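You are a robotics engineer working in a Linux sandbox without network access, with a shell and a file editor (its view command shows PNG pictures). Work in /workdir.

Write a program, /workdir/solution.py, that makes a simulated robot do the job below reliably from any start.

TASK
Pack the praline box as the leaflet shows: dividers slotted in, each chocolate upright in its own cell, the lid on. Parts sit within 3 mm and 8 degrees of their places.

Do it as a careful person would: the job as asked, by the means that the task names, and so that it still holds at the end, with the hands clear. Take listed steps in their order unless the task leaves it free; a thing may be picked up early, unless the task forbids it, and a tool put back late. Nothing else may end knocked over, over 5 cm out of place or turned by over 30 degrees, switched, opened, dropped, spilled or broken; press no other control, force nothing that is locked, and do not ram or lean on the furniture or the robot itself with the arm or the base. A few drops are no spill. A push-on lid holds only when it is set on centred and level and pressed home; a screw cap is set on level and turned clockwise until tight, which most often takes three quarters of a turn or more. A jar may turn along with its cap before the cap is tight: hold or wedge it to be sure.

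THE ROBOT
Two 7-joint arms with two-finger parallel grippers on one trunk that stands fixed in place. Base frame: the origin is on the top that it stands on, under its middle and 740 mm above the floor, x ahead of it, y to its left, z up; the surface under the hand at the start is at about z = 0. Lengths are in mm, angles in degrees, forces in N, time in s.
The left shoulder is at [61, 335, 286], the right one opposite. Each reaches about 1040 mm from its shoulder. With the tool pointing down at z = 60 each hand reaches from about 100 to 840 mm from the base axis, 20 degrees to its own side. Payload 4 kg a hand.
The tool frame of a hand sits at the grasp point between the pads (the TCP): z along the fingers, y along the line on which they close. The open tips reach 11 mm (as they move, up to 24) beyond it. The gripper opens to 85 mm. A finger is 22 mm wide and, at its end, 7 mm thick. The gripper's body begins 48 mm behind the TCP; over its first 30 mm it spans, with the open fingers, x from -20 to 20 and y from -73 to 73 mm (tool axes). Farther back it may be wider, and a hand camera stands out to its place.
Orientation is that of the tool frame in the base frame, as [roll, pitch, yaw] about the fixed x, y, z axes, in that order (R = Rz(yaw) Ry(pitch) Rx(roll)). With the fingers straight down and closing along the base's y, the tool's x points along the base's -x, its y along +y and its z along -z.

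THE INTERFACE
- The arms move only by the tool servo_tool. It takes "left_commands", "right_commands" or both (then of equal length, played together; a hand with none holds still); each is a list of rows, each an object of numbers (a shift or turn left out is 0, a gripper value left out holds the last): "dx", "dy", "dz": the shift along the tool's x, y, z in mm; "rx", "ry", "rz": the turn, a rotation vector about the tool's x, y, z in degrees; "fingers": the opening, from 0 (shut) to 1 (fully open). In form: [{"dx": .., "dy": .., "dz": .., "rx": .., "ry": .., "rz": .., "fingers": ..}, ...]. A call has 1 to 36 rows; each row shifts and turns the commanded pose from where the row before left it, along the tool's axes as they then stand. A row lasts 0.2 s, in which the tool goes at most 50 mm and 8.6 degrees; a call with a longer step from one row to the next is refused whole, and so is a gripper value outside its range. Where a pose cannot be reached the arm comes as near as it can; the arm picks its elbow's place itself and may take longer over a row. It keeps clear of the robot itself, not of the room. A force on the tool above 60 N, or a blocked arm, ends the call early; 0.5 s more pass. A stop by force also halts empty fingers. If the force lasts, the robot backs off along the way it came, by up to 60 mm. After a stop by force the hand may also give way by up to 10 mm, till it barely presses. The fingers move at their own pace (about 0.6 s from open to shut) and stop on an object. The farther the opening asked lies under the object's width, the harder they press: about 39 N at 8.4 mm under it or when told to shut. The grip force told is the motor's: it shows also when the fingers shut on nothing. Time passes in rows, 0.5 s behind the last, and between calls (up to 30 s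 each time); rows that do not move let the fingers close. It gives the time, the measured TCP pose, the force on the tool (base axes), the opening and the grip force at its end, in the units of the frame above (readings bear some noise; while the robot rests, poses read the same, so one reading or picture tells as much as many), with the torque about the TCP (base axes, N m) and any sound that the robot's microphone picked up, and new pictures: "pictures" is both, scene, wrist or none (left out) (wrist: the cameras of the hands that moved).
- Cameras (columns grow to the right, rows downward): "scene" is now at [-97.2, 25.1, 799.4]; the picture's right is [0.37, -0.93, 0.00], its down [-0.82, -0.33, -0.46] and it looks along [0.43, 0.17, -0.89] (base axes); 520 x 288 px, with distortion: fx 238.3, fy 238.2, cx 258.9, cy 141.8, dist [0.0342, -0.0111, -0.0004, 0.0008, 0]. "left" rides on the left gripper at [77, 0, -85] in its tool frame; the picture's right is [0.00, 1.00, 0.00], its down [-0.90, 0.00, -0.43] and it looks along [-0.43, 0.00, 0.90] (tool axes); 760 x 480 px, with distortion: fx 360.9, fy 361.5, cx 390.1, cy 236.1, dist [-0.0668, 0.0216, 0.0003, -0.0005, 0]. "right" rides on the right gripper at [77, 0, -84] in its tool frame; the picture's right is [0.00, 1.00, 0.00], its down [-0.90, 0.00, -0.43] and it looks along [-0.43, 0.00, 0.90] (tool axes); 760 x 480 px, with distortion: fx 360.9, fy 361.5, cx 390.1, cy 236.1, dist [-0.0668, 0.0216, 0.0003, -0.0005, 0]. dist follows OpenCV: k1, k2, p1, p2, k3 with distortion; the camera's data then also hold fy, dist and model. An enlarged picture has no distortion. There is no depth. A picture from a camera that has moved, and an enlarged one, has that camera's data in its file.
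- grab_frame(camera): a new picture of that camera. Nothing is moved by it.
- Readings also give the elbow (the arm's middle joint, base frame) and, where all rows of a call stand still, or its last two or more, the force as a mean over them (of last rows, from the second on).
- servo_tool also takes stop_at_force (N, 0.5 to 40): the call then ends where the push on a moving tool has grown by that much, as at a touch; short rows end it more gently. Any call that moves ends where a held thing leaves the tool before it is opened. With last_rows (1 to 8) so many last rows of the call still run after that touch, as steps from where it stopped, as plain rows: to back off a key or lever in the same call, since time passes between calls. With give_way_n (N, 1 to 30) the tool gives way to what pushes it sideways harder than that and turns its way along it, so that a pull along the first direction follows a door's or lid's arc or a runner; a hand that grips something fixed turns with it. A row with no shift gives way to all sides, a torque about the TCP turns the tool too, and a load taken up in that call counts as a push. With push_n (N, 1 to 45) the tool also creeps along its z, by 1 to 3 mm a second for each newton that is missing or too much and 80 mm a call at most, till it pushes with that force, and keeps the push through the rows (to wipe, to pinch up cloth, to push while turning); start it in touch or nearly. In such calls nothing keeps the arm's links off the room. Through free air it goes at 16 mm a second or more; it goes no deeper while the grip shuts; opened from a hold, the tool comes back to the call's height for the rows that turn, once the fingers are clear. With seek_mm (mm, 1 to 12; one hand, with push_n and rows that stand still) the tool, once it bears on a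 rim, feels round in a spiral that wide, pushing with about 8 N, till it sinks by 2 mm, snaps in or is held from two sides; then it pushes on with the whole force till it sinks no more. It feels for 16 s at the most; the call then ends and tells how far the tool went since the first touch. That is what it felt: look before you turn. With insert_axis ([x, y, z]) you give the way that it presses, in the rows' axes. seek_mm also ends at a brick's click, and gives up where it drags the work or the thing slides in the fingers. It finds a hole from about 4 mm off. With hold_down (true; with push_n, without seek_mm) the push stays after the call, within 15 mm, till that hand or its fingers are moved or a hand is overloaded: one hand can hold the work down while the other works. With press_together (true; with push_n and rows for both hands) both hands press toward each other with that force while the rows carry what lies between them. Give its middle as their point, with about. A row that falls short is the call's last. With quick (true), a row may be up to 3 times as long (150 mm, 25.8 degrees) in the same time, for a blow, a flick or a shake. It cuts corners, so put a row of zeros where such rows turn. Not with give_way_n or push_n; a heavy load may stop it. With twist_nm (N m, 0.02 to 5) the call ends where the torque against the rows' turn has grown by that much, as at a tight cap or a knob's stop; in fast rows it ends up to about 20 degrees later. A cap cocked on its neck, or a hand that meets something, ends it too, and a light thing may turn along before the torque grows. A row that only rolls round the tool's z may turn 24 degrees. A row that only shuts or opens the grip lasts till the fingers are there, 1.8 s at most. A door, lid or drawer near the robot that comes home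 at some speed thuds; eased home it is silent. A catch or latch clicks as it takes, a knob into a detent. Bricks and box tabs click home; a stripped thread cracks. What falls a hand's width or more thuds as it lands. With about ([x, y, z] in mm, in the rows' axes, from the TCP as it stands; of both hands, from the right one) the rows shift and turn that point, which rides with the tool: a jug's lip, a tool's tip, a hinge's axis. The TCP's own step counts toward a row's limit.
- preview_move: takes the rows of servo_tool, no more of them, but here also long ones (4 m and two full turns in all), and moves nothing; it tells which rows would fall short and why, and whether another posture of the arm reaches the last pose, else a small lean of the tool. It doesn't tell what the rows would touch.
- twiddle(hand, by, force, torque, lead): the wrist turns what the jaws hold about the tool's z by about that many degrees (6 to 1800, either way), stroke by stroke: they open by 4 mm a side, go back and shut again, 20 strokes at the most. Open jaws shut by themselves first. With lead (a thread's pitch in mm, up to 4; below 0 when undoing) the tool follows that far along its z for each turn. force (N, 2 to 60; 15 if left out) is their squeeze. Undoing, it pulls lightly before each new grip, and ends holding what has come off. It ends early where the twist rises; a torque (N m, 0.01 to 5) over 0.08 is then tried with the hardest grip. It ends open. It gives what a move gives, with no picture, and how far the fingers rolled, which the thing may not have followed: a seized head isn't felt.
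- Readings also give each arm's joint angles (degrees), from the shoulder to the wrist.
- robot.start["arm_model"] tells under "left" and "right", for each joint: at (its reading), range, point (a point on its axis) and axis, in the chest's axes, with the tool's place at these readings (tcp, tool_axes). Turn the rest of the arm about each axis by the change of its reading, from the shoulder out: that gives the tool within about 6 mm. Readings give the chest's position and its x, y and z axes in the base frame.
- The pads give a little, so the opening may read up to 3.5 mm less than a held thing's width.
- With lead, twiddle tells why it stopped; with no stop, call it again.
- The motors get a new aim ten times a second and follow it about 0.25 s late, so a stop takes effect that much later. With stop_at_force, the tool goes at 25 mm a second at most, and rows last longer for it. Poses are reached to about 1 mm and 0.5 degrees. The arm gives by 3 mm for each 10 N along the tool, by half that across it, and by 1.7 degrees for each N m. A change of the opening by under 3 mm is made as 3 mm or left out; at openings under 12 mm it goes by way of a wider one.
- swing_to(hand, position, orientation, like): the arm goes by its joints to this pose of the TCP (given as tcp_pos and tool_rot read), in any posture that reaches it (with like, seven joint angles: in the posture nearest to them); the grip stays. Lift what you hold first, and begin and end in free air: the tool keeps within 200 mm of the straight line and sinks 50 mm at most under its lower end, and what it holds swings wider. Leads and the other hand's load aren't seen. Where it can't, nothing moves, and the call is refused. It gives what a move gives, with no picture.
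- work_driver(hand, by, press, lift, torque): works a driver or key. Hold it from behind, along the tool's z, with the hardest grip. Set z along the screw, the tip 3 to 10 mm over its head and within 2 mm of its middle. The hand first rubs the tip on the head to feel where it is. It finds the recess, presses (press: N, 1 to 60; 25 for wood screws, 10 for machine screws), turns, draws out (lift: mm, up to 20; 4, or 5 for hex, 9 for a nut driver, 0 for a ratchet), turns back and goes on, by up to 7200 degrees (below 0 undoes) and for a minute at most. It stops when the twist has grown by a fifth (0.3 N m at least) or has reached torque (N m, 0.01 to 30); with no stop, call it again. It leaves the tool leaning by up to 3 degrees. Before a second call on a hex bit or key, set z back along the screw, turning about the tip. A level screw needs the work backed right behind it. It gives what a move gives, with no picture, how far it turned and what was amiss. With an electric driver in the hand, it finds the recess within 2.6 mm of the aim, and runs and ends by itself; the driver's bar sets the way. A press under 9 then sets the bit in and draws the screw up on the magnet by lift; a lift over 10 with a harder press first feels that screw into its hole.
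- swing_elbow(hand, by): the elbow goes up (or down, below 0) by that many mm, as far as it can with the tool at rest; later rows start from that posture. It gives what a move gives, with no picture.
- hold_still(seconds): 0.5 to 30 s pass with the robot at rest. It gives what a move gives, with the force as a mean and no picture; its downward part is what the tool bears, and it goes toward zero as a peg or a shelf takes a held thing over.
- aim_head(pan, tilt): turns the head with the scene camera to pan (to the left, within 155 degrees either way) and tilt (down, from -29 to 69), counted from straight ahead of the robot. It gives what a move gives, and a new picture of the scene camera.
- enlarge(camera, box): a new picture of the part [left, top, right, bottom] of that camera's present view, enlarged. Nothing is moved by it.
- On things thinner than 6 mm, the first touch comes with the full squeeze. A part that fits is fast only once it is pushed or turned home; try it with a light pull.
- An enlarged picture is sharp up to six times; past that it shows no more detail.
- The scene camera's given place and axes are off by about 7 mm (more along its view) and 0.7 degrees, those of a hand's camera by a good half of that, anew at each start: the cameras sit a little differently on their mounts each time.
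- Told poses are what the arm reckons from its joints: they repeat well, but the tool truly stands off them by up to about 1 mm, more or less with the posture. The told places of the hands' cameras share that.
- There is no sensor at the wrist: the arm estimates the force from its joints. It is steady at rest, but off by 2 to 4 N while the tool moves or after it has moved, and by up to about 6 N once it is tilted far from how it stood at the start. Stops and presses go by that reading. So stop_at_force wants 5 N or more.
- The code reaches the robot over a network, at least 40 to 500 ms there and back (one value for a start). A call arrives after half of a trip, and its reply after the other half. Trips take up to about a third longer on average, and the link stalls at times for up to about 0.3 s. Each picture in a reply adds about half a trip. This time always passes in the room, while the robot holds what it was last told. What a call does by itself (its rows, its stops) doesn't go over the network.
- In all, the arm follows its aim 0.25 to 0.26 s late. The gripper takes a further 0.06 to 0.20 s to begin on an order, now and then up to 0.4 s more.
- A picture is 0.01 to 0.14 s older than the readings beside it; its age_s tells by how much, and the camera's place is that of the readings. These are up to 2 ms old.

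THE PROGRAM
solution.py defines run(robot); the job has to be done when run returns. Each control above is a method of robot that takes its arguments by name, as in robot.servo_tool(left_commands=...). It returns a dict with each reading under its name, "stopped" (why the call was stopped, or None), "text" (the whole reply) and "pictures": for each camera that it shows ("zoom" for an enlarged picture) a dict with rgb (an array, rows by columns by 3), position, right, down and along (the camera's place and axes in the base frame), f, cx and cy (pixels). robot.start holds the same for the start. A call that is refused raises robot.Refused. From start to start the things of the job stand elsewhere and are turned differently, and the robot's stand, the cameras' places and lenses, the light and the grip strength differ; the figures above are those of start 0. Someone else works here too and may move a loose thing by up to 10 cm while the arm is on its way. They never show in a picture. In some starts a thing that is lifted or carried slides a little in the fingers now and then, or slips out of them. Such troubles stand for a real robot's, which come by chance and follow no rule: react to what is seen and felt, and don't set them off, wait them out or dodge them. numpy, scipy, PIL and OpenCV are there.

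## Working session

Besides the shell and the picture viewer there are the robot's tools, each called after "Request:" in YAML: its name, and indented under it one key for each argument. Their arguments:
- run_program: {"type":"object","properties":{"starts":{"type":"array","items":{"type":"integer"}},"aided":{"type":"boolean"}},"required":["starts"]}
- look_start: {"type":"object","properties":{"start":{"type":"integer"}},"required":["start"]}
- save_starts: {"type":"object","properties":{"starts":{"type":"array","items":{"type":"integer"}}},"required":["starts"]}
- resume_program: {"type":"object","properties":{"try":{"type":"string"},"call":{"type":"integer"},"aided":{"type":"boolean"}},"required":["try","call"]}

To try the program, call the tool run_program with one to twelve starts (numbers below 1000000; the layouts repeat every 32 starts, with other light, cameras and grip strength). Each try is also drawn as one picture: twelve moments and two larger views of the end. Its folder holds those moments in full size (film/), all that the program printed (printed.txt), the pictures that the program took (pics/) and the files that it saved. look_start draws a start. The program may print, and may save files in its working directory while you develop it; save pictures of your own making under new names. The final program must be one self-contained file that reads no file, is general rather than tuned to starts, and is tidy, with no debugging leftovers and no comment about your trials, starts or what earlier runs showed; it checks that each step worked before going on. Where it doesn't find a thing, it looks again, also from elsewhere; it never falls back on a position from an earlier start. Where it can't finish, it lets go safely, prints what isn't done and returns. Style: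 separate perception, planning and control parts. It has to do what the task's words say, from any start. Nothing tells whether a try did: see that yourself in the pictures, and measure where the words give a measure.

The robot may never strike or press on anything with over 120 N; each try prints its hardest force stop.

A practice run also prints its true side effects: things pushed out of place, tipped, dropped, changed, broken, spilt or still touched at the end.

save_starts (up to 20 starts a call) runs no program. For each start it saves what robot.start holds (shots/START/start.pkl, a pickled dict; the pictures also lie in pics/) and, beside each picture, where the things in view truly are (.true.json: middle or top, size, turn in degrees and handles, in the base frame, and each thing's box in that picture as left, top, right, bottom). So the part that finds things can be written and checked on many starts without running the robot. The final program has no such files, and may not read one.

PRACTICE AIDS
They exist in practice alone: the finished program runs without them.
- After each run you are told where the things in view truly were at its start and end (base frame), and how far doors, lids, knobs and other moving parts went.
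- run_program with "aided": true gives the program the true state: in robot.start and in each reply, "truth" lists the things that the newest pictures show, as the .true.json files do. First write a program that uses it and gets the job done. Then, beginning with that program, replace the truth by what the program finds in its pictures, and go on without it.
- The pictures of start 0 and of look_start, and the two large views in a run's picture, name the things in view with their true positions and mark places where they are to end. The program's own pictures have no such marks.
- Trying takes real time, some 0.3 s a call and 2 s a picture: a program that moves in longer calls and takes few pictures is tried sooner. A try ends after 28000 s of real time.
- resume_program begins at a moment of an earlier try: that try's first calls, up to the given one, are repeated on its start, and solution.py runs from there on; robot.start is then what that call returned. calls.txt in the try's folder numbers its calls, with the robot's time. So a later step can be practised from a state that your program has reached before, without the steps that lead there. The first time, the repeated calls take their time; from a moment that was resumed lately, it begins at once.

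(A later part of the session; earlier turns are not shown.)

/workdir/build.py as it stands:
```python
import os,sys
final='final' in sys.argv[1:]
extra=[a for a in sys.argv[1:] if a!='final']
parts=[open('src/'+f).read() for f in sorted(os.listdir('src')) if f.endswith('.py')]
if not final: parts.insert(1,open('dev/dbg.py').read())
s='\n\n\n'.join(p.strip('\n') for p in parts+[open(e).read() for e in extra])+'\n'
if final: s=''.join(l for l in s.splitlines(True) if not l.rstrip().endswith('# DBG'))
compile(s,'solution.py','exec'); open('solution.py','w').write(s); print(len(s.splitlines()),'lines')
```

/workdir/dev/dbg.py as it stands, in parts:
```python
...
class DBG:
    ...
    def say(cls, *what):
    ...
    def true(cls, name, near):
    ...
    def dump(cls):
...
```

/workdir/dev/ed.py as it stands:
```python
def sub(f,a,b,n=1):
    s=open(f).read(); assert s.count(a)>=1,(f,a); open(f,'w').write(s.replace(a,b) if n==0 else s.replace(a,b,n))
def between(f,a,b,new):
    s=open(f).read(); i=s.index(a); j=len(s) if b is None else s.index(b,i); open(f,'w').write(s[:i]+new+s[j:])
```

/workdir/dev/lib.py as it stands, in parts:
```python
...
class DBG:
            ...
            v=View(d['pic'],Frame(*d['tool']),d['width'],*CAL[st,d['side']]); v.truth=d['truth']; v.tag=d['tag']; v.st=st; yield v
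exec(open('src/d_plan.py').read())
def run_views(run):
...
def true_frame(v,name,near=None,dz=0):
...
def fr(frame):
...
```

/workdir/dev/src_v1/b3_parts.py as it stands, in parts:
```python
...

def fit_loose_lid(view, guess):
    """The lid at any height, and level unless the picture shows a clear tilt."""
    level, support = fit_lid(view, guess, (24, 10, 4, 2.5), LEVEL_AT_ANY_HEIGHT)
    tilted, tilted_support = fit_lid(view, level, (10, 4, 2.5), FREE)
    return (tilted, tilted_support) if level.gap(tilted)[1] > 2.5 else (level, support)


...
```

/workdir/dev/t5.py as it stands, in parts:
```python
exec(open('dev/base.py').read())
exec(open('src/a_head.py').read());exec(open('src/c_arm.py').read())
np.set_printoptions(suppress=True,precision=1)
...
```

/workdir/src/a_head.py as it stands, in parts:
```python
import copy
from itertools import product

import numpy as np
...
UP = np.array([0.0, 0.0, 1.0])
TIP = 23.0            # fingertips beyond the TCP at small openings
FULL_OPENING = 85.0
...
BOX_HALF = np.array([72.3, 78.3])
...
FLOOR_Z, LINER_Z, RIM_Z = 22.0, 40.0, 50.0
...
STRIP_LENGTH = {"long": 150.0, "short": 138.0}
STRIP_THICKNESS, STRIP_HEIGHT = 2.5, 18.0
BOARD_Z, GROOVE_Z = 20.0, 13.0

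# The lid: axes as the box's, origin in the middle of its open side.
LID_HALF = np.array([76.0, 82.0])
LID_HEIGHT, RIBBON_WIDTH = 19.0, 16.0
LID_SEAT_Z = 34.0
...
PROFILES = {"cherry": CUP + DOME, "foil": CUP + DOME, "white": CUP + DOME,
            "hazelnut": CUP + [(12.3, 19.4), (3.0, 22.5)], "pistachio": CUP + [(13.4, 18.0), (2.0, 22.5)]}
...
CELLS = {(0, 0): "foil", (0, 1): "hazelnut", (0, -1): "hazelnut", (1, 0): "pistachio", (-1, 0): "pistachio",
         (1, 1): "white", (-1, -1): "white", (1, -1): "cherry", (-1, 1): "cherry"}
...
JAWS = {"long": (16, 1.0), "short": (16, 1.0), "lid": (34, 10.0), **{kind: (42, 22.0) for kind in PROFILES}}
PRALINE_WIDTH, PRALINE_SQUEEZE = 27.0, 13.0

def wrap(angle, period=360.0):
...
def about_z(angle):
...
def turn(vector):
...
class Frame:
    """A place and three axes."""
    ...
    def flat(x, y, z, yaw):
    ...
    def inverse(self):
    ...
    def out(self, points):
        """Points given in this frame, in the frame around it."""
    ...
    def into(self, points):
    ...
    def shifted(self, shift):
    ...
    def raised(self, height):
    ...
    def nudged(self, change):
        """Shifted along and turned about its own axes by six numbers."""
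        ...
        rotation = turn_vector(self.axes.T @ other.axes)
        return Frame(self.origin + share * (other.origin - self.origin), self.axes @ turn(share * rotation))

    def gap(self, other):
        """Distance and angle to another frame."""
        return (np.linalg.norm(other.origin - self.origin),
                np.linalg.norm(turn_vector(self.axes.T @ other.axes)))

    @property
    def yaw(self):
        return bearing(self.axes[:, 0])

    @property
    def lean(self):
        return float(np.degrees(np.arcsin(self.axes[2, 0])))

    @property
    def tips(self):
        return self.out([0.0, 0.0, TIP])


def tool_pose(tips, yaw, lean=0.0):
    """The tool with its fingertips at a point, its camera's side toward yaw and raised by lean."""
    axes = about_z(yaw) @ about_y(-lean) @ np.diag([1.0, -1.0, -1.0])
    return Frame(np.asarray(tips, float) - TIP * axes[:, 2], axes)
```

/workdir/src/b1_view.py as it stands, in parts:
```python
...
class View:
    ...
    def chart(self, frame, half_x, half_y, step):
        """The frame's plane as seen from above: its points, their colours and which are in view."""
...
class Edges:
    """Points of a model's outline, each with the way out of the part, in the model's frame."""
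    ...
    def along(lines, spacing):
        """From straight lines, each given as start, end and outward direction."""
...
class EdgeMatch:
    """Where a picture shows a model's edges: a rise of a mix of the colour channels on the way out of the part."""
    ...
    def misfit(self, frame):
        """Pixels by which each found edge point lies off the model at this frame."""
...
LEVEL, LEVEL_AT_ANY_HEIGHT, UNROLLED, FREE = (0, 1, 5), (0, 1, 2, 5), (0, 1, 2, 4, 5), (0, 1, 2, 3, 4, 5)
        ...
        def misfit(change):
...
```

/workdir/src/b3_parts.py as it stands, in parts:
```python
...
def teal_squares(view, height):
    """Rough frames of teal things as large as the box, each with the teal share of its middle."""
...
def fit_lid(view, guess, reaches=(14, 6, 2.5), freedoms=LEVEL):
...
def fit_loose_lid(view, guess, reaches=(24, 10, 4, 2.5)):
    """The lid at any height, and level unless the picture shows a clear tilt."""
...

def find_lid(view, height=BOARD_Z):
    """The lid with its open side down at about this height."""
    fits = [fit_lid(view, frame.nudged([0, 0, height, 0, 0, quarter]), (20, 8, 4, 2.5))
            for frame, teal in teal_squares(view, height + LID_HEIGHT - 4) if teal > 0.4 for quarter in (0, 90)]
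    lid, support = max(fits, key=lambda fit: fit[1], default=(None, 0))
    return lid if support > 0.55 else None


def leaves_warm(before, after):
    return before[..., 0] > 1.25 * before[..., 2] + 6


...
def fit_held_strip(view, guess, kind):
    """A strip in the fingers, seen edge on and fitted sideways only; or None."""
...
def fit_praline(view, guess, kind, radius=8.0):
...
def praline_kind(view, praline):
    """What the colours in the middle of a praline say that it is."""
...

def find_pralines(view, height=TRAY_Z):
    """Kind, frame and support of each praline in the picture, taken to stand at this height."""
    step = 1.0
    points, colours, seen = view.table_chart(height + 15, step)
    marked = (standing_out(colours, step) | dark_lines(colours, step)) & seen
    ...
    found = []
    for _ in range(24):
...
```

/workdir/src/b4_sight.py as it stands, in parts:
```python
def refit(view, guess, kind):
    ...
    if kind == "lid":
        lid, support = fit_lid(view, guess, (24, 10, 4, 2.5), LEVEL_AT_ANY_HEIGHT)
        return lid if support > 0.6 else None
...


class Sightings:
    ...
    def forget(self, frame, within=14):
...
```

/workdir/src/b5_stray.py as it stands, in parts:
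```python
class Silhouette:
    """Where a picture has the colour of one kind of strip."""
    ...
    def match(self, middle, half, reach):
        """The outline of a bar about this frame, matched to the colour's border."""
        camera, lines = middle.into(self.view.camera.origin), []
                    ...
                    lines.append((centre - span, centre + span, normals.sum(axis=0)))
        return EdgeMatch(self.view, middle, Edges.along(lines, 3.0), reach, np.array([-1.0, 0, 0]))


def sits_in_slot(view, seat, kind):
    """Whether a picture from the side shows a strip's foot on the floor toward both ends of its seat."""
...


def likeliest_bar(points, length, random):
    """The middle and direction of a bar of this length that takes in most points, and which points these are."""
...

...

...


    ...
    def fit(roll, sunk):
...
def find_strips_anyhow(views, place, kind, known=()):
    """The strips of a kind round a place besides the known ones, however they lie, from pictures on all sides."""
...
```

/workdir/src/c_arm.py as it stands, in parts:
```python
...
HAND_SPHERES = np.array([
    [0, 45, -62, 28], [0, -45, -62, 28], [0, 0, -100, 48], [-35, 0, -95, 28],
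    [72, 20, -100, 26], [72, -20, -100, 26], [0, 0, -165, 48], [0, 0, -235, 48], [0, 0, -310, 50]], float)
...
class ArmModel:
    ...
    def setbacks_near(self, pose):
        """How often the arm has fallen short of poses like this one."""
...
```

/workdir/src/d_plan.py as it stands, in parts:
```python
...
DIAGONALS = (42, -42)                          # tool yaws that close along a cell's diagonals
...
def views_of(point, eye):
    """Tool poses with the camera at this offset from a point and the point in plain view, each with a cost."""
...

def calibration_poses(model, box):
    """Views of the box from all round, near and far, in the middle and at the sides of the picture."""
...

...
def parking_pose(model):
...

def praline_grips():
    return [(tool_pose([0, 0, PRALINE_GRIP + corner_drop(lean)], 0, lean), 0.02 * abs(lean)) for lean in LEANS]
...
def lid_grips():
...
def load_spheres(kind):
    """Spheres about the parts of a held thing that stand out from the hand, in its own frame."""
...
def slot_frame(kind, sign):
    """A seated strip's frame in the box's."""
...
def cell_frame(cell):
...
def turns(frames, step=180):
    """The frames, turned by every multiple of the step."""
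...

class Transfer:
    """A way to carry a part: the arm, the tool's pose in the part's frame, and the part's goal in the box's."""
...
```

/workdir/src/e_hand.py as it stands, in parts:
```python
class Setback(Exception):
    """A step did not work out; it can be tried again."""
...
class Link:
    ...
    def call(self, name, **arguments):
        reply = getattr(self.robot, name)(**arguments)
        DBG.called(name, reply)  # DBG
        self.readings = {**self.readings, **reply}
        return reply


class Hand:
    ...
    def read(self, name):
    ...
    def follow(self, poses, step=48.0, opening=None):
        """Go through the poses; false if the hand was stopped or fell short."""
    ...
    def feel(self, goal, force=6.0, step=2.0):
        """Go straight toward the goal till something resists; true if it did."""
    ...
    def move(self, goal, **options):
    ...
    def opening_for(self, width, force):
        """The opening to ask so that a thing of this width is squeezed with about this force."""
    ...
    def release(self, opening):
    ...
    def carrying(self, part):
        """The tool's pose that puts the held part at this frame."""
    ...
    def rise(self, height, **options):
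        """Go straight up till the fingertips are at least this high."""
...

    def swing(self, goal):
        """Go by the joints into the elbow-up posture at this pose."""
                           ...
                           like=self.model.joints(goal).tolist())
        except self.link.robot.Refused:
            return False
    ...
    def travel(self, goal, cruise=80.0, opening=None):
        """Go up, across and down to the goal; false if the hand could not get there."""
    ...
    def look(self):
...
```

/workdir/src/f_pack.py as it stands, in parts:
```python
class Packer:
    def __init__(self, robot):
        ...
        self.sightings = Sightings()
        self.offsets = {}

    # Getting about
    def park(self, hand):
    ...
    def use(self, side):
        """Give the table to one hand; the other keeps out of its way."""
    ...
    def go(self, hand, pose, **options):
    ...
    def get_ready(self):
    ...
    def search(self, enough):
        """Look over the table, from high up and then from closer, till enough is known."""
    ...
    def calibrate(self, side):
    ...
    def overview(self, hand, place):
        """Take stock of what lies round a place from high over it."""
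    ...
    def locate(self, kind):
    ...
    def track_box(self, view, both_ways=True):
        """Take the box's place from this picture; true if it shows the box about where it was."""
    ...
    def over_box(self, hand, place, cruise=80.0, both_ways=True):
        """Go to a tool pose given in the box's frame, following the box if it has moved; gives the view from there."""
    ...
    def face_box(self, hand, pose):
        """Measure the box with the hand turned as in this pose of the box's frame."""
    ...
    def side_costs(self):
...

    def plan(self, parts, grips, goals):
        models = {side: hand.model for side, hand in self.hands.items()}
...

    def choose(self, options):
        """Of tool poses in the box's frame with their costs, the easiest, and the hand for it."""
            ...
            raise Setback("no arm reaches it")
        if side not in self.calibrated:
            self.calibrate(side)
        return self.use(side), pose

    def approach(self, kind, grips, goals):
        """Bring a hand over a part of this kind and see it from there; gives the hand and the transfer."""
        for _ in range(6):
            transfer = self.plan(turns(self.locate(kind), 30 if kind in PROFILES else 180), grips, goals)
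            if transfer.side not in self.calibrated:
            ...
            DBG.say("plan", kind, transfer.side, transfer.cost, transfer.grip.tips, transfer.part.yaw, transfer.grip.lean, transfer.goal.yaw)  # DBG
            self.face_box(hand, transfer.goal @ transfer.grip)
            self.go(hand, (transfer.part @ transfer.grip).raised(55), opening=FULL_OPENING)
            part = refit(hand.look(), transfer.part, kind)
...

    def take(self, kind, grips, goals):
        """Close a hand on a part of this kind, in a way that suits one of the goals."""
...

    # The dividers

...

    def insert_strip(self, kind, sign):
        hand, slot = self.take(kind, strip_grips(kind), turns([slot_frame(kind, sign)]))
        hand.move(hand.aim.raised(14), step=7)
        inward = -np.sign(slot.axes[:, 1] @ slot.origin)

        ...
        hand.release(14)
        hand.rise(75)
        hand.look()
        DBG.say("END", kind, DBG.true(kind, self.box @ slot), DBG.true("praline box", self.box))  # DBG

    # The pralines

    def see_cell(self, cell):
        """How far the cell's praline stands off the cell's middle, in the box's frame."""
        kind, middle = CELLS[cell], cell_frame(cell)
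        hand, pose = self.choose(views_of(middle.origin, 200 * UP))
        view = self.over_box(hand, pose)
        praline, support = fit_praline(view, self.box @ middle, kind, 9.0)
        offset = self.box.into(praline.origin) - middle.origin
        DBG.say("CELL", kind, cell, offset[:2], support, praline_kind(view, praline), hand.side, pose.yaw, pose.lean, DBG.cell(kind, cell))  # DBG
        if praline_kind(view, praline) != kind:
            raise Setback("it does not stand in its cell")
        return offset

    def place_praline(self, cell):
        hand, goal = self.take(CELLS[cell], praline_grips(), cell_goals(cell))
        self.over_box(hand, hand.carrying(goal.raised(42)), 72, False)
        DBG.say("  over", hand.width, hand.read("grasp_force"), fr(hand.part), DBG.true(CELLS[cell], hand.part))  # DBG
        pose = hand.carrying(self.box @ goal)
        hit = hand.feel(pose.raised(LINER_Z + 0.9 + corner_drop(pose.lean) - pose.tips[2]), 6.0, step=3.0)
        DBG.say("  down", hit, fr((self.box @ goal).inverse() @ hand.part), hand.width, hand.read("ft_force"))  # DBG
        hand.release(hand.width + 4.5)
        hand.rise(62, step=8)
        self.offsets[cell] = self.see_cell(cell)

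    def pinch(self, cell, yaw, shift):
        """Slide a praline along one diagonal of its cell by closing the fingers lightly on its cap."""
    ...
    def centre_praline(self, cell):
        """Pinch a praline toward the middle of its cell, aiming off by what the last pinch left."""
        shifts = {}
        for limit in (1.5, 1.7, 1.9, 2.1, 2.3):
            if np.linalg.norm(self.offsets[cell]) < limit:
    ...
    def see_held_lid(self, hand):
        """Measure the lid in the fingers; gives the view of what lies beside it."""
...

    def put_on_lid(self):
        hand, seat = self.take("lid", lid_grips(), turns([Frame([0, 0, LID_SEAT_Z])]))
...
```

View /workdir/v/a.png

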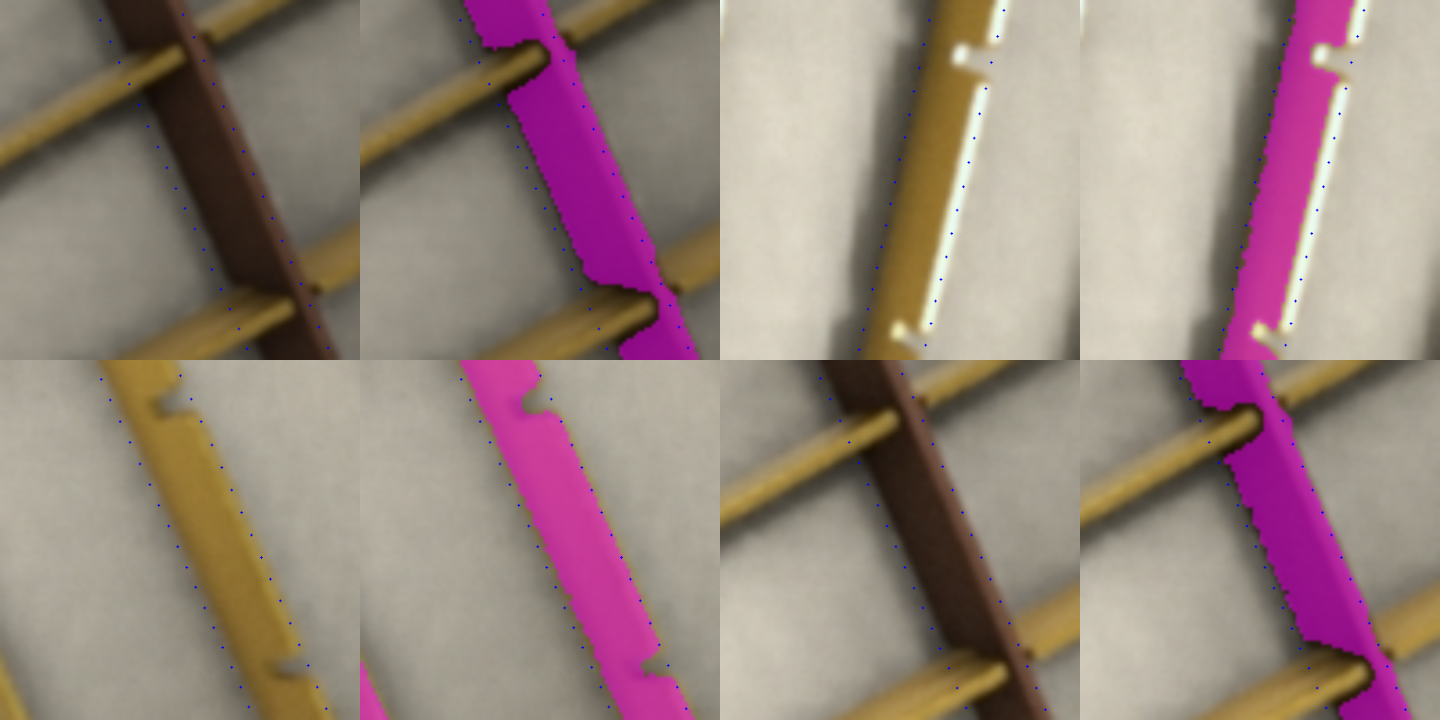

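```bash
cd /workdir && cp -r src dev/src_v2 && cat > /tmp/e.py <<'E'
exec(open('dev/ed.py').read())
f='src/b5_stray.py'
between(f,'def sits_in_slot','def likeliest_bar','''def strip_lift(views, seat, kind):
    """How far the higher half of a strip stands over its seat, from pictures on both its sides; inf if not there."""
    lifts = {1: [], -1: []}
    for view in views:
        silhouette, side = Silhouette(view, kind), np.sign(seat.into(view.camera.origin)[1]) * np.eye(3)[1]
        for end, (outward, height) in product(lifts, ((side, 0.0), (-side, STRIP_HEIGHT))):
            edge = outward * STRIP_THICKNESS / 2 + height * UP
            match = silhouette.border(seat, [(edge + [12 * end, 0, 0], edge + [60 * end, 0, 0], outward)], 7)
            here, higher = match.misfit(seat), match.misfit(seat.raised(1))
            lifts[end].append(np.median(here / (here - higher)) if match.found.mean() > 0.3 else np.inf)
    DBG.say("   lifts", np.array(lifts[1]), np.array(lifts[-1]))  # DBG
    return max(np.median(values) for values in lifts.values()) if views else np.inf


''')
sub(f,'''        return EdgeMatch(self.view, middle, Edges.along(lines, 3.0), reach, np.array([-1.0, 0, 0]))
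''','''        return self.border(middle, lines, reach)

    def border(self, frame, lines, reach):
        return EdgeMatch(self.view, frame, Edges.along(lines, 3.0), reach, np.array([-1.0, 0, 0]))
''')
sub(f,'"""The outline of a bar about this frame, matched to the colour\'s border."""','"""The outline of a bar about this frame, matched to the border of the colour."""')
open(f,'a').write('''

def in_groove(strip):
    return abs(strip.origin[2] - GROOVE_Z) < 2.5 and strip.axes[2, 2] > np.cos(np.radians(3))
''')

f='src/b3_parts.py'
between(f,'def find_lid(','def leaves_warm','''def find_lid(view):
    """The lid with its open side down."""
    fits = [fit_loose_lid(view, frame.nudged([0, 0, BOARD_Z, 0, 0, quarter]))
            for frame, teal in teal_squares(view, BOARD_Z + LID_HEIGHT - 4) if teal > 0.4 for quarter in (0, 90)]
    lid, support = max(fits, key=lambda fit: fit[1], default=(None, 0))
    return lid if support > 0.55 and -20 < lid.origin[2] < RIM_Z + 20 else None


''')
f='src/b4_sight.py'
sub(f,'fit_lid(view, guess, (24, 10, 4, 2.5), LEVEL_AT_ANY_HEIGHT)','fit_loose_lid(view, guess)')

f='src/d_plan.py'
sub(f,'def calibration_poses','''def eyes_all_round():
    return [230 * UP] + [about_z(yaw) @ [110, 0, 210] for yaw in range(0, 360, 60)]


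def calibration_poses''')
sub(f,'def praline_grips','''def edge_grips(strip):
    """Tool poses in a fallen strip's frame that take it by its long edges from its upper side, each with a cost."""
    roll = 90 * np.sign(strip.axes[2, 1])
    return [(Frame([offset, 0, STRIP_HEIGHT / 2], turn([-roll, 0, 0])) @ tool_pose([0, 0, 0], yaw), 0.01 * abs(offset))
            for offset in (0, 42, -42, 52, -52) for yaw in (0, 180)]


def praline_grips''')
between(f,'class Transfer',None,'''def way_out(pose):
    """The steepest direction in which the open fingers leave what stands between them."""
    way = UP - pose.axes[2, 1] * pose.axes[:, 1]
    return way / np.linalg.norm(way)


def finger_points(opening):
    """Points on the fingers and their links, in the tool's frame."""
    section = [(0, 0), (4, 0), (7.5, 0), (0, 9), (11, 4), (15.5, 6), (0, 20), (8, 20), (16, 20), (0, 35), (18, 35)]
    return np.array([[x, side * (opening / 2 + out), TIP - back]
                     for x in np.linspace(-11, 11, 7) for out, back in section for side in (1, -1)])


class Obstacles:
    """Blocks that the fingers keep clear of: the table, the box, and parts given by kind and frame."""

    def __init__(self, box, parts):
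        self.blocks = [(Frame([0, 0, -50]), [2000, 2000, 49]), (box, [*BOX_HALF, FLOOR_Z - 1])]
        for axis, sign in product((0, 1), (1, -1)):
            normal = np.eye(3)[axis]
            half = np.append(BOX_HALF, RIM_Z) * (1 - normal) + 3.5 * normal
            self.blocks.append((box @ Frame(sign * (BOX_HALF[axis] - 3.5) * normal), half))
        for kind, frame in parts:
            half = ([STRIP_LENGTH[kind] / 2, STRIP_THICKNESS / 2, STRIP_HEIGHT] if kind in STRIP_LENGTH
                    else [*LID_HALF, LID_HEIGHT] if kind == "lid" else [13.5, 13.5, 23])
            self.blocks.append((frame, half))

    def cost(self, pose, opening):
        """The cost of going down to this pose: more for narrow gaps and low places, infinite where it cannot be."""
        if pose.axes[2, 2] > -np.cos(np.radians(52)):
            return np.inf
        points = np.vstack([pose.shifted(back * way_out(pose)).out(finger_points(opening)) for back in (0, 12, 24)])
        gap = min(np.linalg.norm(np.maximum(np.abs(frame.into(points)) - half, 0), axis=1).min()
                  for frame, half in self.blocks)
        return max(0.0, 1 - gap / 5) + 0.03 * max(0.0, BOARD_Z - pose.tips[2]) if gap > 0.3 else np.inf


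class Transfer:
    """A way to carry a part: the arm, the tool's pose in the part's frame, and the part's goal."""

    def __init__(self, side, part, grip, goal, cost):
        self.side, self.part, self.grip, self.goal, self.cost = side, part, grip, goal, cost


def effort(model, pose):
    """The cost of going down to this pose; infinite where the arm cannot."""
    strain = max(model.strain(pose), model.strain(pose.raised(50)))
    return strain + model.setbacks_near(pose) if strain < 1 else np.inf


def cheapest(options):
    return min((option for option in options if np.isfinite(option.cost)), key=lambda option: option.cost, default=None)


def plan_transfer(models, side_costs, parts, grips, goals, box, hindrance):
    """The cheapest transfer of one of the parts to one of the goals in the box's frame, or None."""
    options = []
    for grip, grip_cost in grips:
        hindered = [(hindrance(part, part @ grip), part) for part in parts]
        for side, model in models.items():
            pick, part = min(((cost + effort(model, part @ grip), part) for cost, part in hindered), key=lambda pair: pair[0])
            if np.isfinite(pick):
                options += [Transfer(side, part, grip, goal,
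                                     side_costs[side] + grip_cost + pick + effort(model, box @ goal @ grip))
                            for goal in goals]
    return cheapest(options)


def hands_gap(first, second):
    """The least gap between two hands at these poses, with their fingers a little open."""
    fingers = np.c_[finger_points(26)[::3], np.full(len(finger_points(26)[::3]), 4.0)]
    spheres = np.vstack([HAND_SPHERES, fingers])
    distances = np.linalg.norm(first.out(spheres[:, :3])[:, None] - second.out(spheres[:, :3]), axis=2)
    return np.min(distances - spheres[:, 3] - spheres[:, 3:])


def meetings(taker):
    """A strip's frames between the arms, with its top edge tilted toward the arm that is to take it."""
    return turns([Frame([x, y, 170], about_z(yaw) @ turn([-45 * taker.sign, 0, 0]))
                  for x in (330, 400) for y in (-110, 0, 110) for yaw in (0, 30, -30)])


def plan_handover(models, strip, kind, slots, box, obstacles):
    """For a strip that lies flat: one arm's transfer to a meeting and the other's from there to a slot; or None."""
    pairs = []
    for (giver, taker), part in product((("left", "right"), ("right", "left")), turns([strip])):
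        picks = [Transfer(giver, part, grip, None, cost + effort(models[giver], part @ grip)
                          + obstacles.cost(part @ grip, EDGE_JAWS[0])) for grip, cost in edge_grips(part)]
        drops = [Transfer(taker, None, grip, slot, cost + effort(models[taker], box @ slot @ grip))
                 for grip, cost in strip_grips(kind) for slot in slots]
        pairs += [pair for pair in product(picks, drops) if np.isfinite(pair[0].cost + pair[1].cost)]
    for give, take in sorted(pairs, key=lambda pair: pair[0].cost + pair[1].cost):
        if hands_gap(give.grip, take.grip) > 4:
            cost, meeting = min(((effort(models[give.side], frame @ give.grip) + effort(models[take.side], frame @ take.grip), frame)
                                 for frame in meetings(models[take.side]) if (frame @ give.grip).axes[2, 2] < 0),
                                key=lambda option: option[0])
            if cost < 1:
                give.goal = take.part = meeting
                return give, take
    return None
''')
sub('src/a_head.py','PRALINE_WIDTH, PRALINE_SQUEEZE = 27.0, 13.0','EDGE_JAWS = (30, 12.0)\nPRALINE_WIDTH, PRALINE_SQUEEZE, EDGE_SQUEEZE = 27.0, 13.0, 14.0')
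sub('src/a_head.py','import copy\n','import copy\nfrom contextlib import suppress\n')

f='src/e_hand.py'
sub(f,'''        reply = getattr(self.robot, name)(**arguments)
''','''        try:
            reply = getattr(self.robot, name)(**arguments)
        except self.robot.Refused as refusal:
            raise Setback(f"the robot refused: {refusal}") from refusal
''')
sub(f,'except self.link.robot.Refused:','except Setback:')
sub(f,'''    def swing(self''','''    def back_off(self, distance):
        return self.move(self.aim.nudged([0, 0, -distance, 0, 0, 0]), step=12)

    def swing(self''')

f='src/f_pack.py'
sub(f,'        self.offsets = {}\n','        self.seated = []\n        self.trail = []\n        self.filled = set()\n')
between(f,'    def plan(self','    def choose','''    @property
    def models(self):
        return {side: hand.model for side, hand in self.hands.items()}

    def obstacles(self, besides):
        """What stands in the fingers' way, but for the part at this frame."""
        loose = [(kind, frame) for kind, frame, _ in self.sightings.parts if frame.gap(besides)[0] > 16]
        return Obstacles(self.box, loose + [(kind, self.box @ seat) for kind, seat in self.seated])

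    def plan(self, kind, parts, grips, goals):
        def hindrance(part, pose):
            return min(self.obstacles(part).cost(pose, JAWS[kind][0]), 3.0) if kind in PROFILES else 0.0

        transfer = plan_transfer(self.models, self.side_costs(), parts, grips, goals, self.box, hindrance)
        if transfer is None:
            raise Setback("no arm reaches it")
        return transfer

    def ready(self, side):
        if side not in self.calibrated:
            self.calibrate(side)
        return self.use(side)

    def look_round(self, point, eyes):
        """Views of a point from these offsets, as far as the better placed hand gets there."""
        def easiest(hand, eye):
            return min(((cost + hand.model.strain(pose) + 0.001 * hand.aim.gap(pose)[1], pose)
                        for pose, cost in views_of(point, eye)), key=lambda option: option[0])

        hand = self.ready(min(self.hands, key=lambda side: 6 * self.side_costs()[side]
                              + sum(min(easiest(self.hands[side], eye)[0], 2.0) for eye in eyes)))
        views = []
        for eye in eyes:
            pose = easiest(hand, eye)[1]
            if hand.model.strain(pose) < 1 and hand.travel(pose, opening=FULL_OPENING):
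                views.append(hand.look())
        return views

''')
sub(f,'''        if side not in self.calibrated:
            self.calibrate(side)
        return self.use(side), pose''','''        return self.ready(side), pose''')
sub(f,'self.plan(turns(self.locate(kind)','self.plan(kind, turns(self.locate(kind)')
sub(f,'''            self.face_box(hand, transfer.goal @ transfer.grip)
''','''            if kind != "lid":
                self.face_box(hand, transfer.goal @ transfer.grip)
''')
between(f,'    def take(self','    # The dividers','''    def reach_down(self, hand, pose, opening):
        """Bring the open fingers down to this pose; true if they met something on the last stretch."""
        way = way_out(pose)
        if not hand.follow([pose.shifted(45 * way), pose.shifted(25 * way)], step=10, opening=opening):
            raise Setback("the hand could not get down to it")
        return hand.feel(pose, 8.0, step=4.0)

    def close_on(self, hand, kind, transfer):
        wide, least = JAWS[kind]
        pose = transfer.part @ transfer.grip
        if self.reach_down(hand, pose, wide):
            hand.model.missed.append(pose)
            raise Setback("the fingers met something")
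        tight = hand.opening_for(PRALINE_WIDTH, PRALINE_SQUEEZE) if kind in PROFILES else 0
        hand.grip(transfer.part, tight, least, load_spheres(kind))
        DBG.say("  grip", hand.width, hand.read("grasp_force"), fr(transfer.part.inverse() @ hand.pose), hand.read("ft_force"))  # DBG
        return hand, transfer.goal

    def take(self, kind, grips, goals):
        """Close a hand on a part of this kind, in a way that suits one of the goals; gives the hand and that goal."""
        hand, transfer = self.approach(kind, grips, goals)
        return self.close_on(hand, kind, transfer)

    def put_back(self, hand):
        """Set the held part down where it was taken, or else on what lies under it."""
        pose = hand.carrying(hand.source)
        if hand.travel(pose.raised(20), cruise=100):
            hand.feel(pose.raised(-2))
        else:
            hand.feel(hand.aim.raised(-hand.aim.tips[2]))

''')
sub(f,'''    def insert_strip(self, kind, sign):
        hand, slot = self.take(kind, strip_grips(kind), turns([slot_frame(kind, sign)]))
        hand.move(hand.aim.raised(14), step=7)
''','''    def take_stray(self, kind, strip, slots):
        """Pick up a strip that has got out of place, by its faces if it stands on edge."""
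        obstacles = self.obstacles(strip)
        transfer = plan_transfer(self.models, self.side_costs(), turns([strip]), strip_grips(kind), slots, self.box,
                                 lambda part, pose: obstacles.cost(pose, JAWS[kind][0]))
        if transfer is None:
            return self.hand_over(kind, strip, slots, obstacles)
        DBG.say("plan stray", transfer.side, transfer.cost, transfer.grip.tips, transfer.grip.lean)  # DBG
        hand, pose = self.ready(transfer.side), transfer.part @ transfer.grip
        self.go(hand, pose.shifted(55 * way_out(pose)), cruise=110)
        return self.close_on(hand, kind, transfer)

    def hand_over(self, kind, strip, slots, obstacles):
        """Lift a flat strip by its edges with one hand, and take it from there by its faces with the other."""
        plan = plan_handover(self.models, strip, kind, slots, self.box, obstacles)
        if plan is None:
            raise Setback("it lies where the fingers cannot take it")
        give, take = plan
        DBG.say("plan handover", give.side, give.cost, give.grip.tips, take.cost, take.grip.tips, take.grip.lean, fr(give.goal))  # DBG
        taker, giver = self.ready(take.side), self.ready(give.side)
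        pose = (give.part @ give.grip).nudged([0, 0, 4, 0, 0, 0])
        self.go(giver, pose.shifted(55 * way_out(pose)), cruise=110)
        if self.reach_down(giver, pose, EDGE_JAWS[0]):
            DBG.say("  touch", fr(give.part.inverse() @ Frame(giver.pose.tips)), giver.read("ft_force"))  # DBG
            giver.move(giver.pose.nudged([0, 0, -0.6, 0, 0, 0]))
        giver.grip(give.part, giver.opening_for(STRIP_HEIGHT, EDGE_SQUEEZE), EDGE_JAWS[1], load_spheres(kind))
        DBG.say("  edge grip", giver.width, giver.read("grasp_force"), fr(give.part.inverse() @ Frame(giver.pose.tips)), giver.read("ft_force"))  # DBG
        giver.rise(giver.aim.tips[2] + 25, step=6)
        self.go(giver, giver.carrying(give.goal), cruise=130)
        pose = giver.part @ take.grip
        self.go(taker, pose.nudged([0, 0, -60, 0, 0, 0]), cruise=200, opening=FULL_OPENING)
        strip = fit_held_strip(taker.look(), giver.part, kind) or giver.part
        DBG.say("  meeting", fr(giver.part.inverse() @ strip), DBG.true(kind, strip), fr(strip.nudged([0, 0, 9, 0, 0, 0])))  # DBG
        pose = strip @ take.grip
        taker.move(pose.nudged([0, 0, -25, 0, 0, 0]), step=8, opening=JAWS[kind][0])
        if taker.feel(pose, 8.0, step=4.0):
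            raise Setback("the fingers met something")
        taker.grip(strip, 0, JAWS[kind][1], load_spheres(kind))
        DBG.say("  taken", taker.width, taker.read("ft_force"), giver.read("ft_force"))  # DBG
        taker.source = self.box @ take.goal.raised(RIM_Z - FLOOR_Z)
        giver.release(EDGE_JAWS[0])
        giver.back_off(60)
        return self.use(take.side), take.goal

    def take_strip(self, kind, slots):
        """Take a strip that has gone astray along the trail, or else one from the board."""
        while self.trail:
            place = self.trail[-1] * [1, 1, 0] + 25 * UP
            seated = [self.box @ seat for name, seat in self.seated if name == kind]
            strips = find_strips_anyhow(self.look_round(place, eyes_all_round()), place, kind, seated)
            strays = [strip for strip in strips if not in_groove(strip)]
            DBG.say("strays", place, *map(fr, strips), *[DBG.true(kind, strip) for strip in strays])  # DBG
            if strays:
                self.sightings.forget(strays[0], 20)
                return self.take_stray(kind, strays[0], slots)
            self.trail.pop()
        return self.take(kind, strip_grips(kind), slots)

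    def is_seated(self, kind, seat):
        middle = (self.box @ seat).out(STRIP_HEIGHT * UP)
        views = self.look_round(middle, [(self.box @ seat).axes @ [0, side * 105, 185] for side in (1, -1)])
        for view in views:
            self.track_box(view)
        return strip_lift(views, self.box @ seat, kind) < 2.8

    def place_strip(self, kind, sign):
        seat = slot_frame(kind, sign)
        if not (self.trail and self.is_seated(kind, seat)):
            hand, slot = self.take_strip(kind, turns([seat]))
            try:
                self.insert_strip(hand, kind, slot)
                if not self.is_seated(kind, seat):
                    raise Setback("it does not sit in its slots")
            except Setback as setback:
                self.trail += [hand.source.origin, self.box.origin] + [hand.aim.tips] * isinstance(setback, Slipped)
                raise
        self.seated.append((kind, seat))

    def insert_strip(self, hand, kind, slot):
        hand.move(hand.aim.raised(14), step=7)
        if abs(hand.part.axes[2, 2]) < 0.99:
            hand.rise(130)
''')
sub(f,'''        hand.rise(75)
        hand.look()
        DBG.say("END", kind, DBG.true(kind, self.box @ slot), DBG.true("praline box", self.box))  # DBG
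''','''        hand.rise(75)
''')
sub(f,'''        return strip_lift(''','''        DBG.say("END", kind, DBG.true(kind, self.box @ seat), DBG.true("praline box", self.box))  # DBG
        return strip_lift(''')
between(f,'    def see_cell','        hand, goal = self.take(CELLS','''    def see_cell(self, cell):
        """How far the cell's praline stands off the cell's middle, in the box's frame."""
        kind, middle = CELLS[cell], cell_frame(cell)
        for eye in ([0, 0, 200], [0, 0, 165]):
            hand, pose = self.choose(views_of(middle.origin, np.array(eye, float)))
            view = self.over_box(hand, pose)
            praline, support = fit_praline(view, self.box @ middle, kind, 9.0)
            offset = self.box.into(praline.origin) - middle.origin
            DBG.say("CELL", kind, cell, offset[:2], support, praline_kind(view, praline), hand.side, pose.yaw, pose.lean, DBG.cell(kind, cell))  # DBG
            if praline_kind(view, praline) == kind or support > 0.7:
                return offset
        if is_bare(view, self.box @ middle):
            self.filled.discard(cell)
        raise Setback("it does not stand in its cell")

    def fill_cell(self, cell):
        if cell not in self.filled:
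            self.place_praline(cell)
        return self.see_cell(cell)

    def place_praline(self, cell):
''')
sub(f,'''        hand.rise(62, step=8)
        self.offsets[cell] = self.see_cell(cell)
''','''        self.filled.add(cell)
        hand.rise(62, step=8)
''')
between(f,'        shifts = {}\n','    # The lid','''        offset, shifts = self.fill_cell(cell), {}
        for limit in (1.5, 1.7, 1.9, 2.1, 2.3):
            if np.linalg.norm(offset) < limit:
                return
            for yaw in DIAGONALS:
                way = about_z(yaw)[:, 1]
                if abs(offset @ way) > 0.9:
                    shifts[yaw] = np.clip(shifts[yaw] - 0.8 * offset @ way, -2, 2) if yaw in shifts else 0.0
                    self.pinch(cell, yaw, shifts[yaw] * way)
            offset = self.see_cell(cell)
        if np.linalg.norm(offset) > 2.7:
            raise Setback("it stays off the middle of its cell")

''')
between(f,'    def put_on_lid',None,'''    def lid_is_on(self):
        seat = self.box @ Frame([0, 0, LID_SEAT_Z])
        for view in self.look_round(seat.out(LID_HEIGHT * UP), [190 * UP]):
            lid, support = fit_loose_lid(view, seat)
            error = seat.inverse() @ lid
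            DBG.say("END lid", fr(error), support, DBG.true("lid", self.box), DBG.true("praline box", self.box))  # DBG
            if support > 0.55 and np.linalg.norm(error.origin) < 4.5 and lid.gap(seat)[1] < 2.5:
                return True
        return False

    def put_on_lid(self):
        if self.lid_taken and self.lid_is_on():
            return
        hand, seat = self.take("lid", lid_grips(), turns([Frame([0, 0, LID_SEAT_Z])]))
        self.lid_taken = True

        def tool(aside, back, height):
            return hand.carrying(self.box @ seat.nudged([aside, -back, height - LID_SEAT_Z, 0, 0, 0]))

        for aside in (35, -35):
            self.go(hand, tool(aside, 15, RIM_Z + 16), cruise=100 if aside > 0 else 0)
            if not self.track_box(self.see_held_lid(hand), False):
                raise Setback("the box is not where it was")
        hand.move(tool(0, 0, RIM_Z + 10), step=15)
        self.see_held_lid(hand)
        hit = hand.feel(tool(0, 0, LID_SEAT_Z - 2), 8.0)
        DBG.say("  down", hit, fr(self.box.inverse() @ hand.part), hand.read("ft_force"))  # DBG
        self.see_held_lid(hand)
        if hand.part.origin[2] > RIM_Z - 6:
            raise Setback("it rests on the rim")
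        hand.release(36)
        hand.rise(120)
        if not self.lid_is_on():
            raise Setback("it does not sit on the box")

    # The job

    def let_go(self):
        """Set down what the hands hold, and draw them back."""
        for hand in sorted(self.hands.values(), key=lambda hand: hand.side == self.working):
            with suppress(Setback):
                if hand.side != self.working and hand.aim.gap(parking_pose(hand.model))[0] > 20:
                    hand.back_off(60)
                    self.park(hand)
                if hand.hold is not None:
                    self.put_back(hand)
            if hand.side == self.working:
                hand.release(max(hand.width + 5, 14))
                hand.rise(100)

    def attempt(self, name, step, *arguments):
        """Do a step, with fresh tries after setbacks; true if it worked."""
        for _ in range(6):
            try:
                step(*arguments)
                return True
            except Setback as setback:
                print(f"{name}: {setback}")
                DBG.say("SETBACK", name, setback)  # DBG
            with suppress(Setback):
                self.let_go()
                hand = self.hands[self.working]
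                self.overview(hand, hand.aim)
                DBG.dump()  # DBG
        return False

    def pack(self):
        """Do the job as far as it goes; gives what is not done."""
        self.get_ready()
        if not self.search(lambda: self.box is not None):
            return ["the dividers", "the pralines", "the lid"]
        for kind in STRIP_LENGTH:
            self.trail = []
            if not all(self.attempt(f"{kind} divider", self.place_strip, kind, sign) for sign in (1, -1)):
                return [f"{4 - len(self.seated)} of the dividers", "the pralines", "the lid"]
        placed = [cell for cell, kind in CELLS.items() if self.attempt(f"{kind} praline", self.fill_cell, cell)]
        centred = [cell for cell in placed if self.attempt(f"{CELLS[cell]} praline", self.centre_praline, cell)]
        if len(centred) < len(CELLS):
            return [f"a {kind} praline" for cell, kind in CELLS.items() if cell not in centred] + ["the lid"]
        return [] if self.attempt("lid", self.put_on_lid) else ["the lid"]


def run(robot):
    packer = Packer(robot)
    undone = packer.pack()
    if packer.working is not None:
        packer.park(packer.hands[packer.working])
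    print("Not done: " + ", ".join(undone) + "." if undone else "The box is packed.")
''')
sub(f,'        self.filled = set()\n','        self.filled = set()\n        self.lid_taken = False\n')
sub('src/b3_parts.py','def find_pralines','''def is_bare(view, cell):
    """Whether the floor shows in the middle of a cell."""
    _, colours, seen = view.chart(cell, 11, 11, 0.5)
    grey = cv2.GaussianBlur(colours.mean(axis=2), (0, 0), 1.0)
    plain = np.abs(cv2.Laplacian(grey, cv2.CV_32F, ksize=5)).max() < 0.3 * grey.mean()
    return bool(seen.all() and plain and np.median(colours[..., 2] / (colours[..., 0] + 1)) > 0.7)


def find_pralines''')
E
python3 /tmp/e.py && python3 build.py && cat > dev/t37.py <<'E'
exec(open('dev/lib.py').read())
import collections
R=collections.defaultdict(list)
for d in sorted(glob.glob('runs/023_start*'))[::2]:
    V=run_views(d[5:])
    for c,(m,f) in V.idx.items():
        if m['tag']!='over_box' or not 170<m['pic']['position'][2]-22<215 or c<130: continue
        v=V[c]; b=true_frame(v,'praline box'); box=Frame.flat(*b.origin[:2],0,wrap(b.yaw+90,180))
        if sum(('long' in t['name'] or 'short' in t['name']) and abs(t['centre'][2]-31)<2 for t in v.truth)<4: continue
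        for cell,kind in CELLS.items():
            mid=box@cell_frame(cell)
            if np.linalg.norm((v.camera.origin-mid.origin)[:2])>8: continue
            there=any(kind in t['name'] and np.linalg.norm((t['centre']-mid.origin)[:2])<12 for t in v.truth)
            p,s=fit_praline(v,mid,kind,9.0)
            _, colours, seen = v.chart(mid, 11, 11, 0.5); grey = cv2.GaussianBlur(colours.mean(axis=2), (0, 0), 1.0)
            R[kind if there else 'empty'].append((s,np.abs(cv2.Laplacian(grey, cv2.CV_32F, ksize=5)).max()/grey.mean(),np.median(colours[..., 2] / (colours[..., 0] + 1)),is_bare(v,mid)))
        V.pop(c)
for k,a in R.items(): a=np.array(a,float); print(k,len(a),a.min(0).round(2),a.max(0).round(2))
E
python3 dev/t37.py
```

```text
1958 lines
foil 6 [ 0.96 13.01  0.26  0.  ] [ 1.   20.65  0.28  0.  ]
hazelnut 14 [0.73 9.95 0.5  0.  ] [ 1.   19.04  0.56  0.  ]
pistachio 16 [0.56 9.77 0.61 0.  ] [ 1.   18.26  0.65  0.  ]
white 13 [ 0.69 12.33  0.82  0.  ] [ 0.98 17.96  0.87  0.  ]
cherry 12 [ 0.83 23.86  0.28  0.  ] [ 1.   40.03  0.33  0.  ]
empty 1 [0.25 0.99 0.88 0.  ] [0.25 0.99 0.88 0.  ]
```

```bash
cd /workdir && cat > /tmp/e.py <<'E'
exec(open('dev/ed.py').read())
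between('src/b3_parts.py','    plain = np.abs','def find_pralines','''    return bool(seen.all() and np.abs(cv2.Laplacian(grey, cv2.CV_32F, ksize=5)).max() < 4 * grey.mean())


''')
sub('src/b3_parts.py','"""Whether the floor shows in the middle of a cell."""','"""Whether the plain floor shows in the middle of a cell."""')
sub('dev/t37.py','[:2])>8: continue','[:2])>52: continue')
E
python3 /tmp/e.py; python3 dev/t37.py; python3 build.py
```

```text
empty 82 [0.1  0.64 0.84 0.  ] [0.3  2.17 0.89 1.  ]
foil 67 [ 0.58 10.29  0.26  0.  ] [ 1.   26.65  0.29  0.  ]
hazelnut 93 [0.6  7.92 0.47 0.  ] [ 1.   19.07  0.82  0.  ]
pistachio 92 [0.22 9.17 0.61 0.  ] [ 1.   20.7   0.87  0.  ]
white 60 [ 0.35 12.33  0.81  0.  ] [ 1.   19.9   0.88  0.  ]
cherry 45 [ 0.52 22.97  0.28  0.  ] [ 1.   42.07  0.33  0.  ]
1957 lines
```

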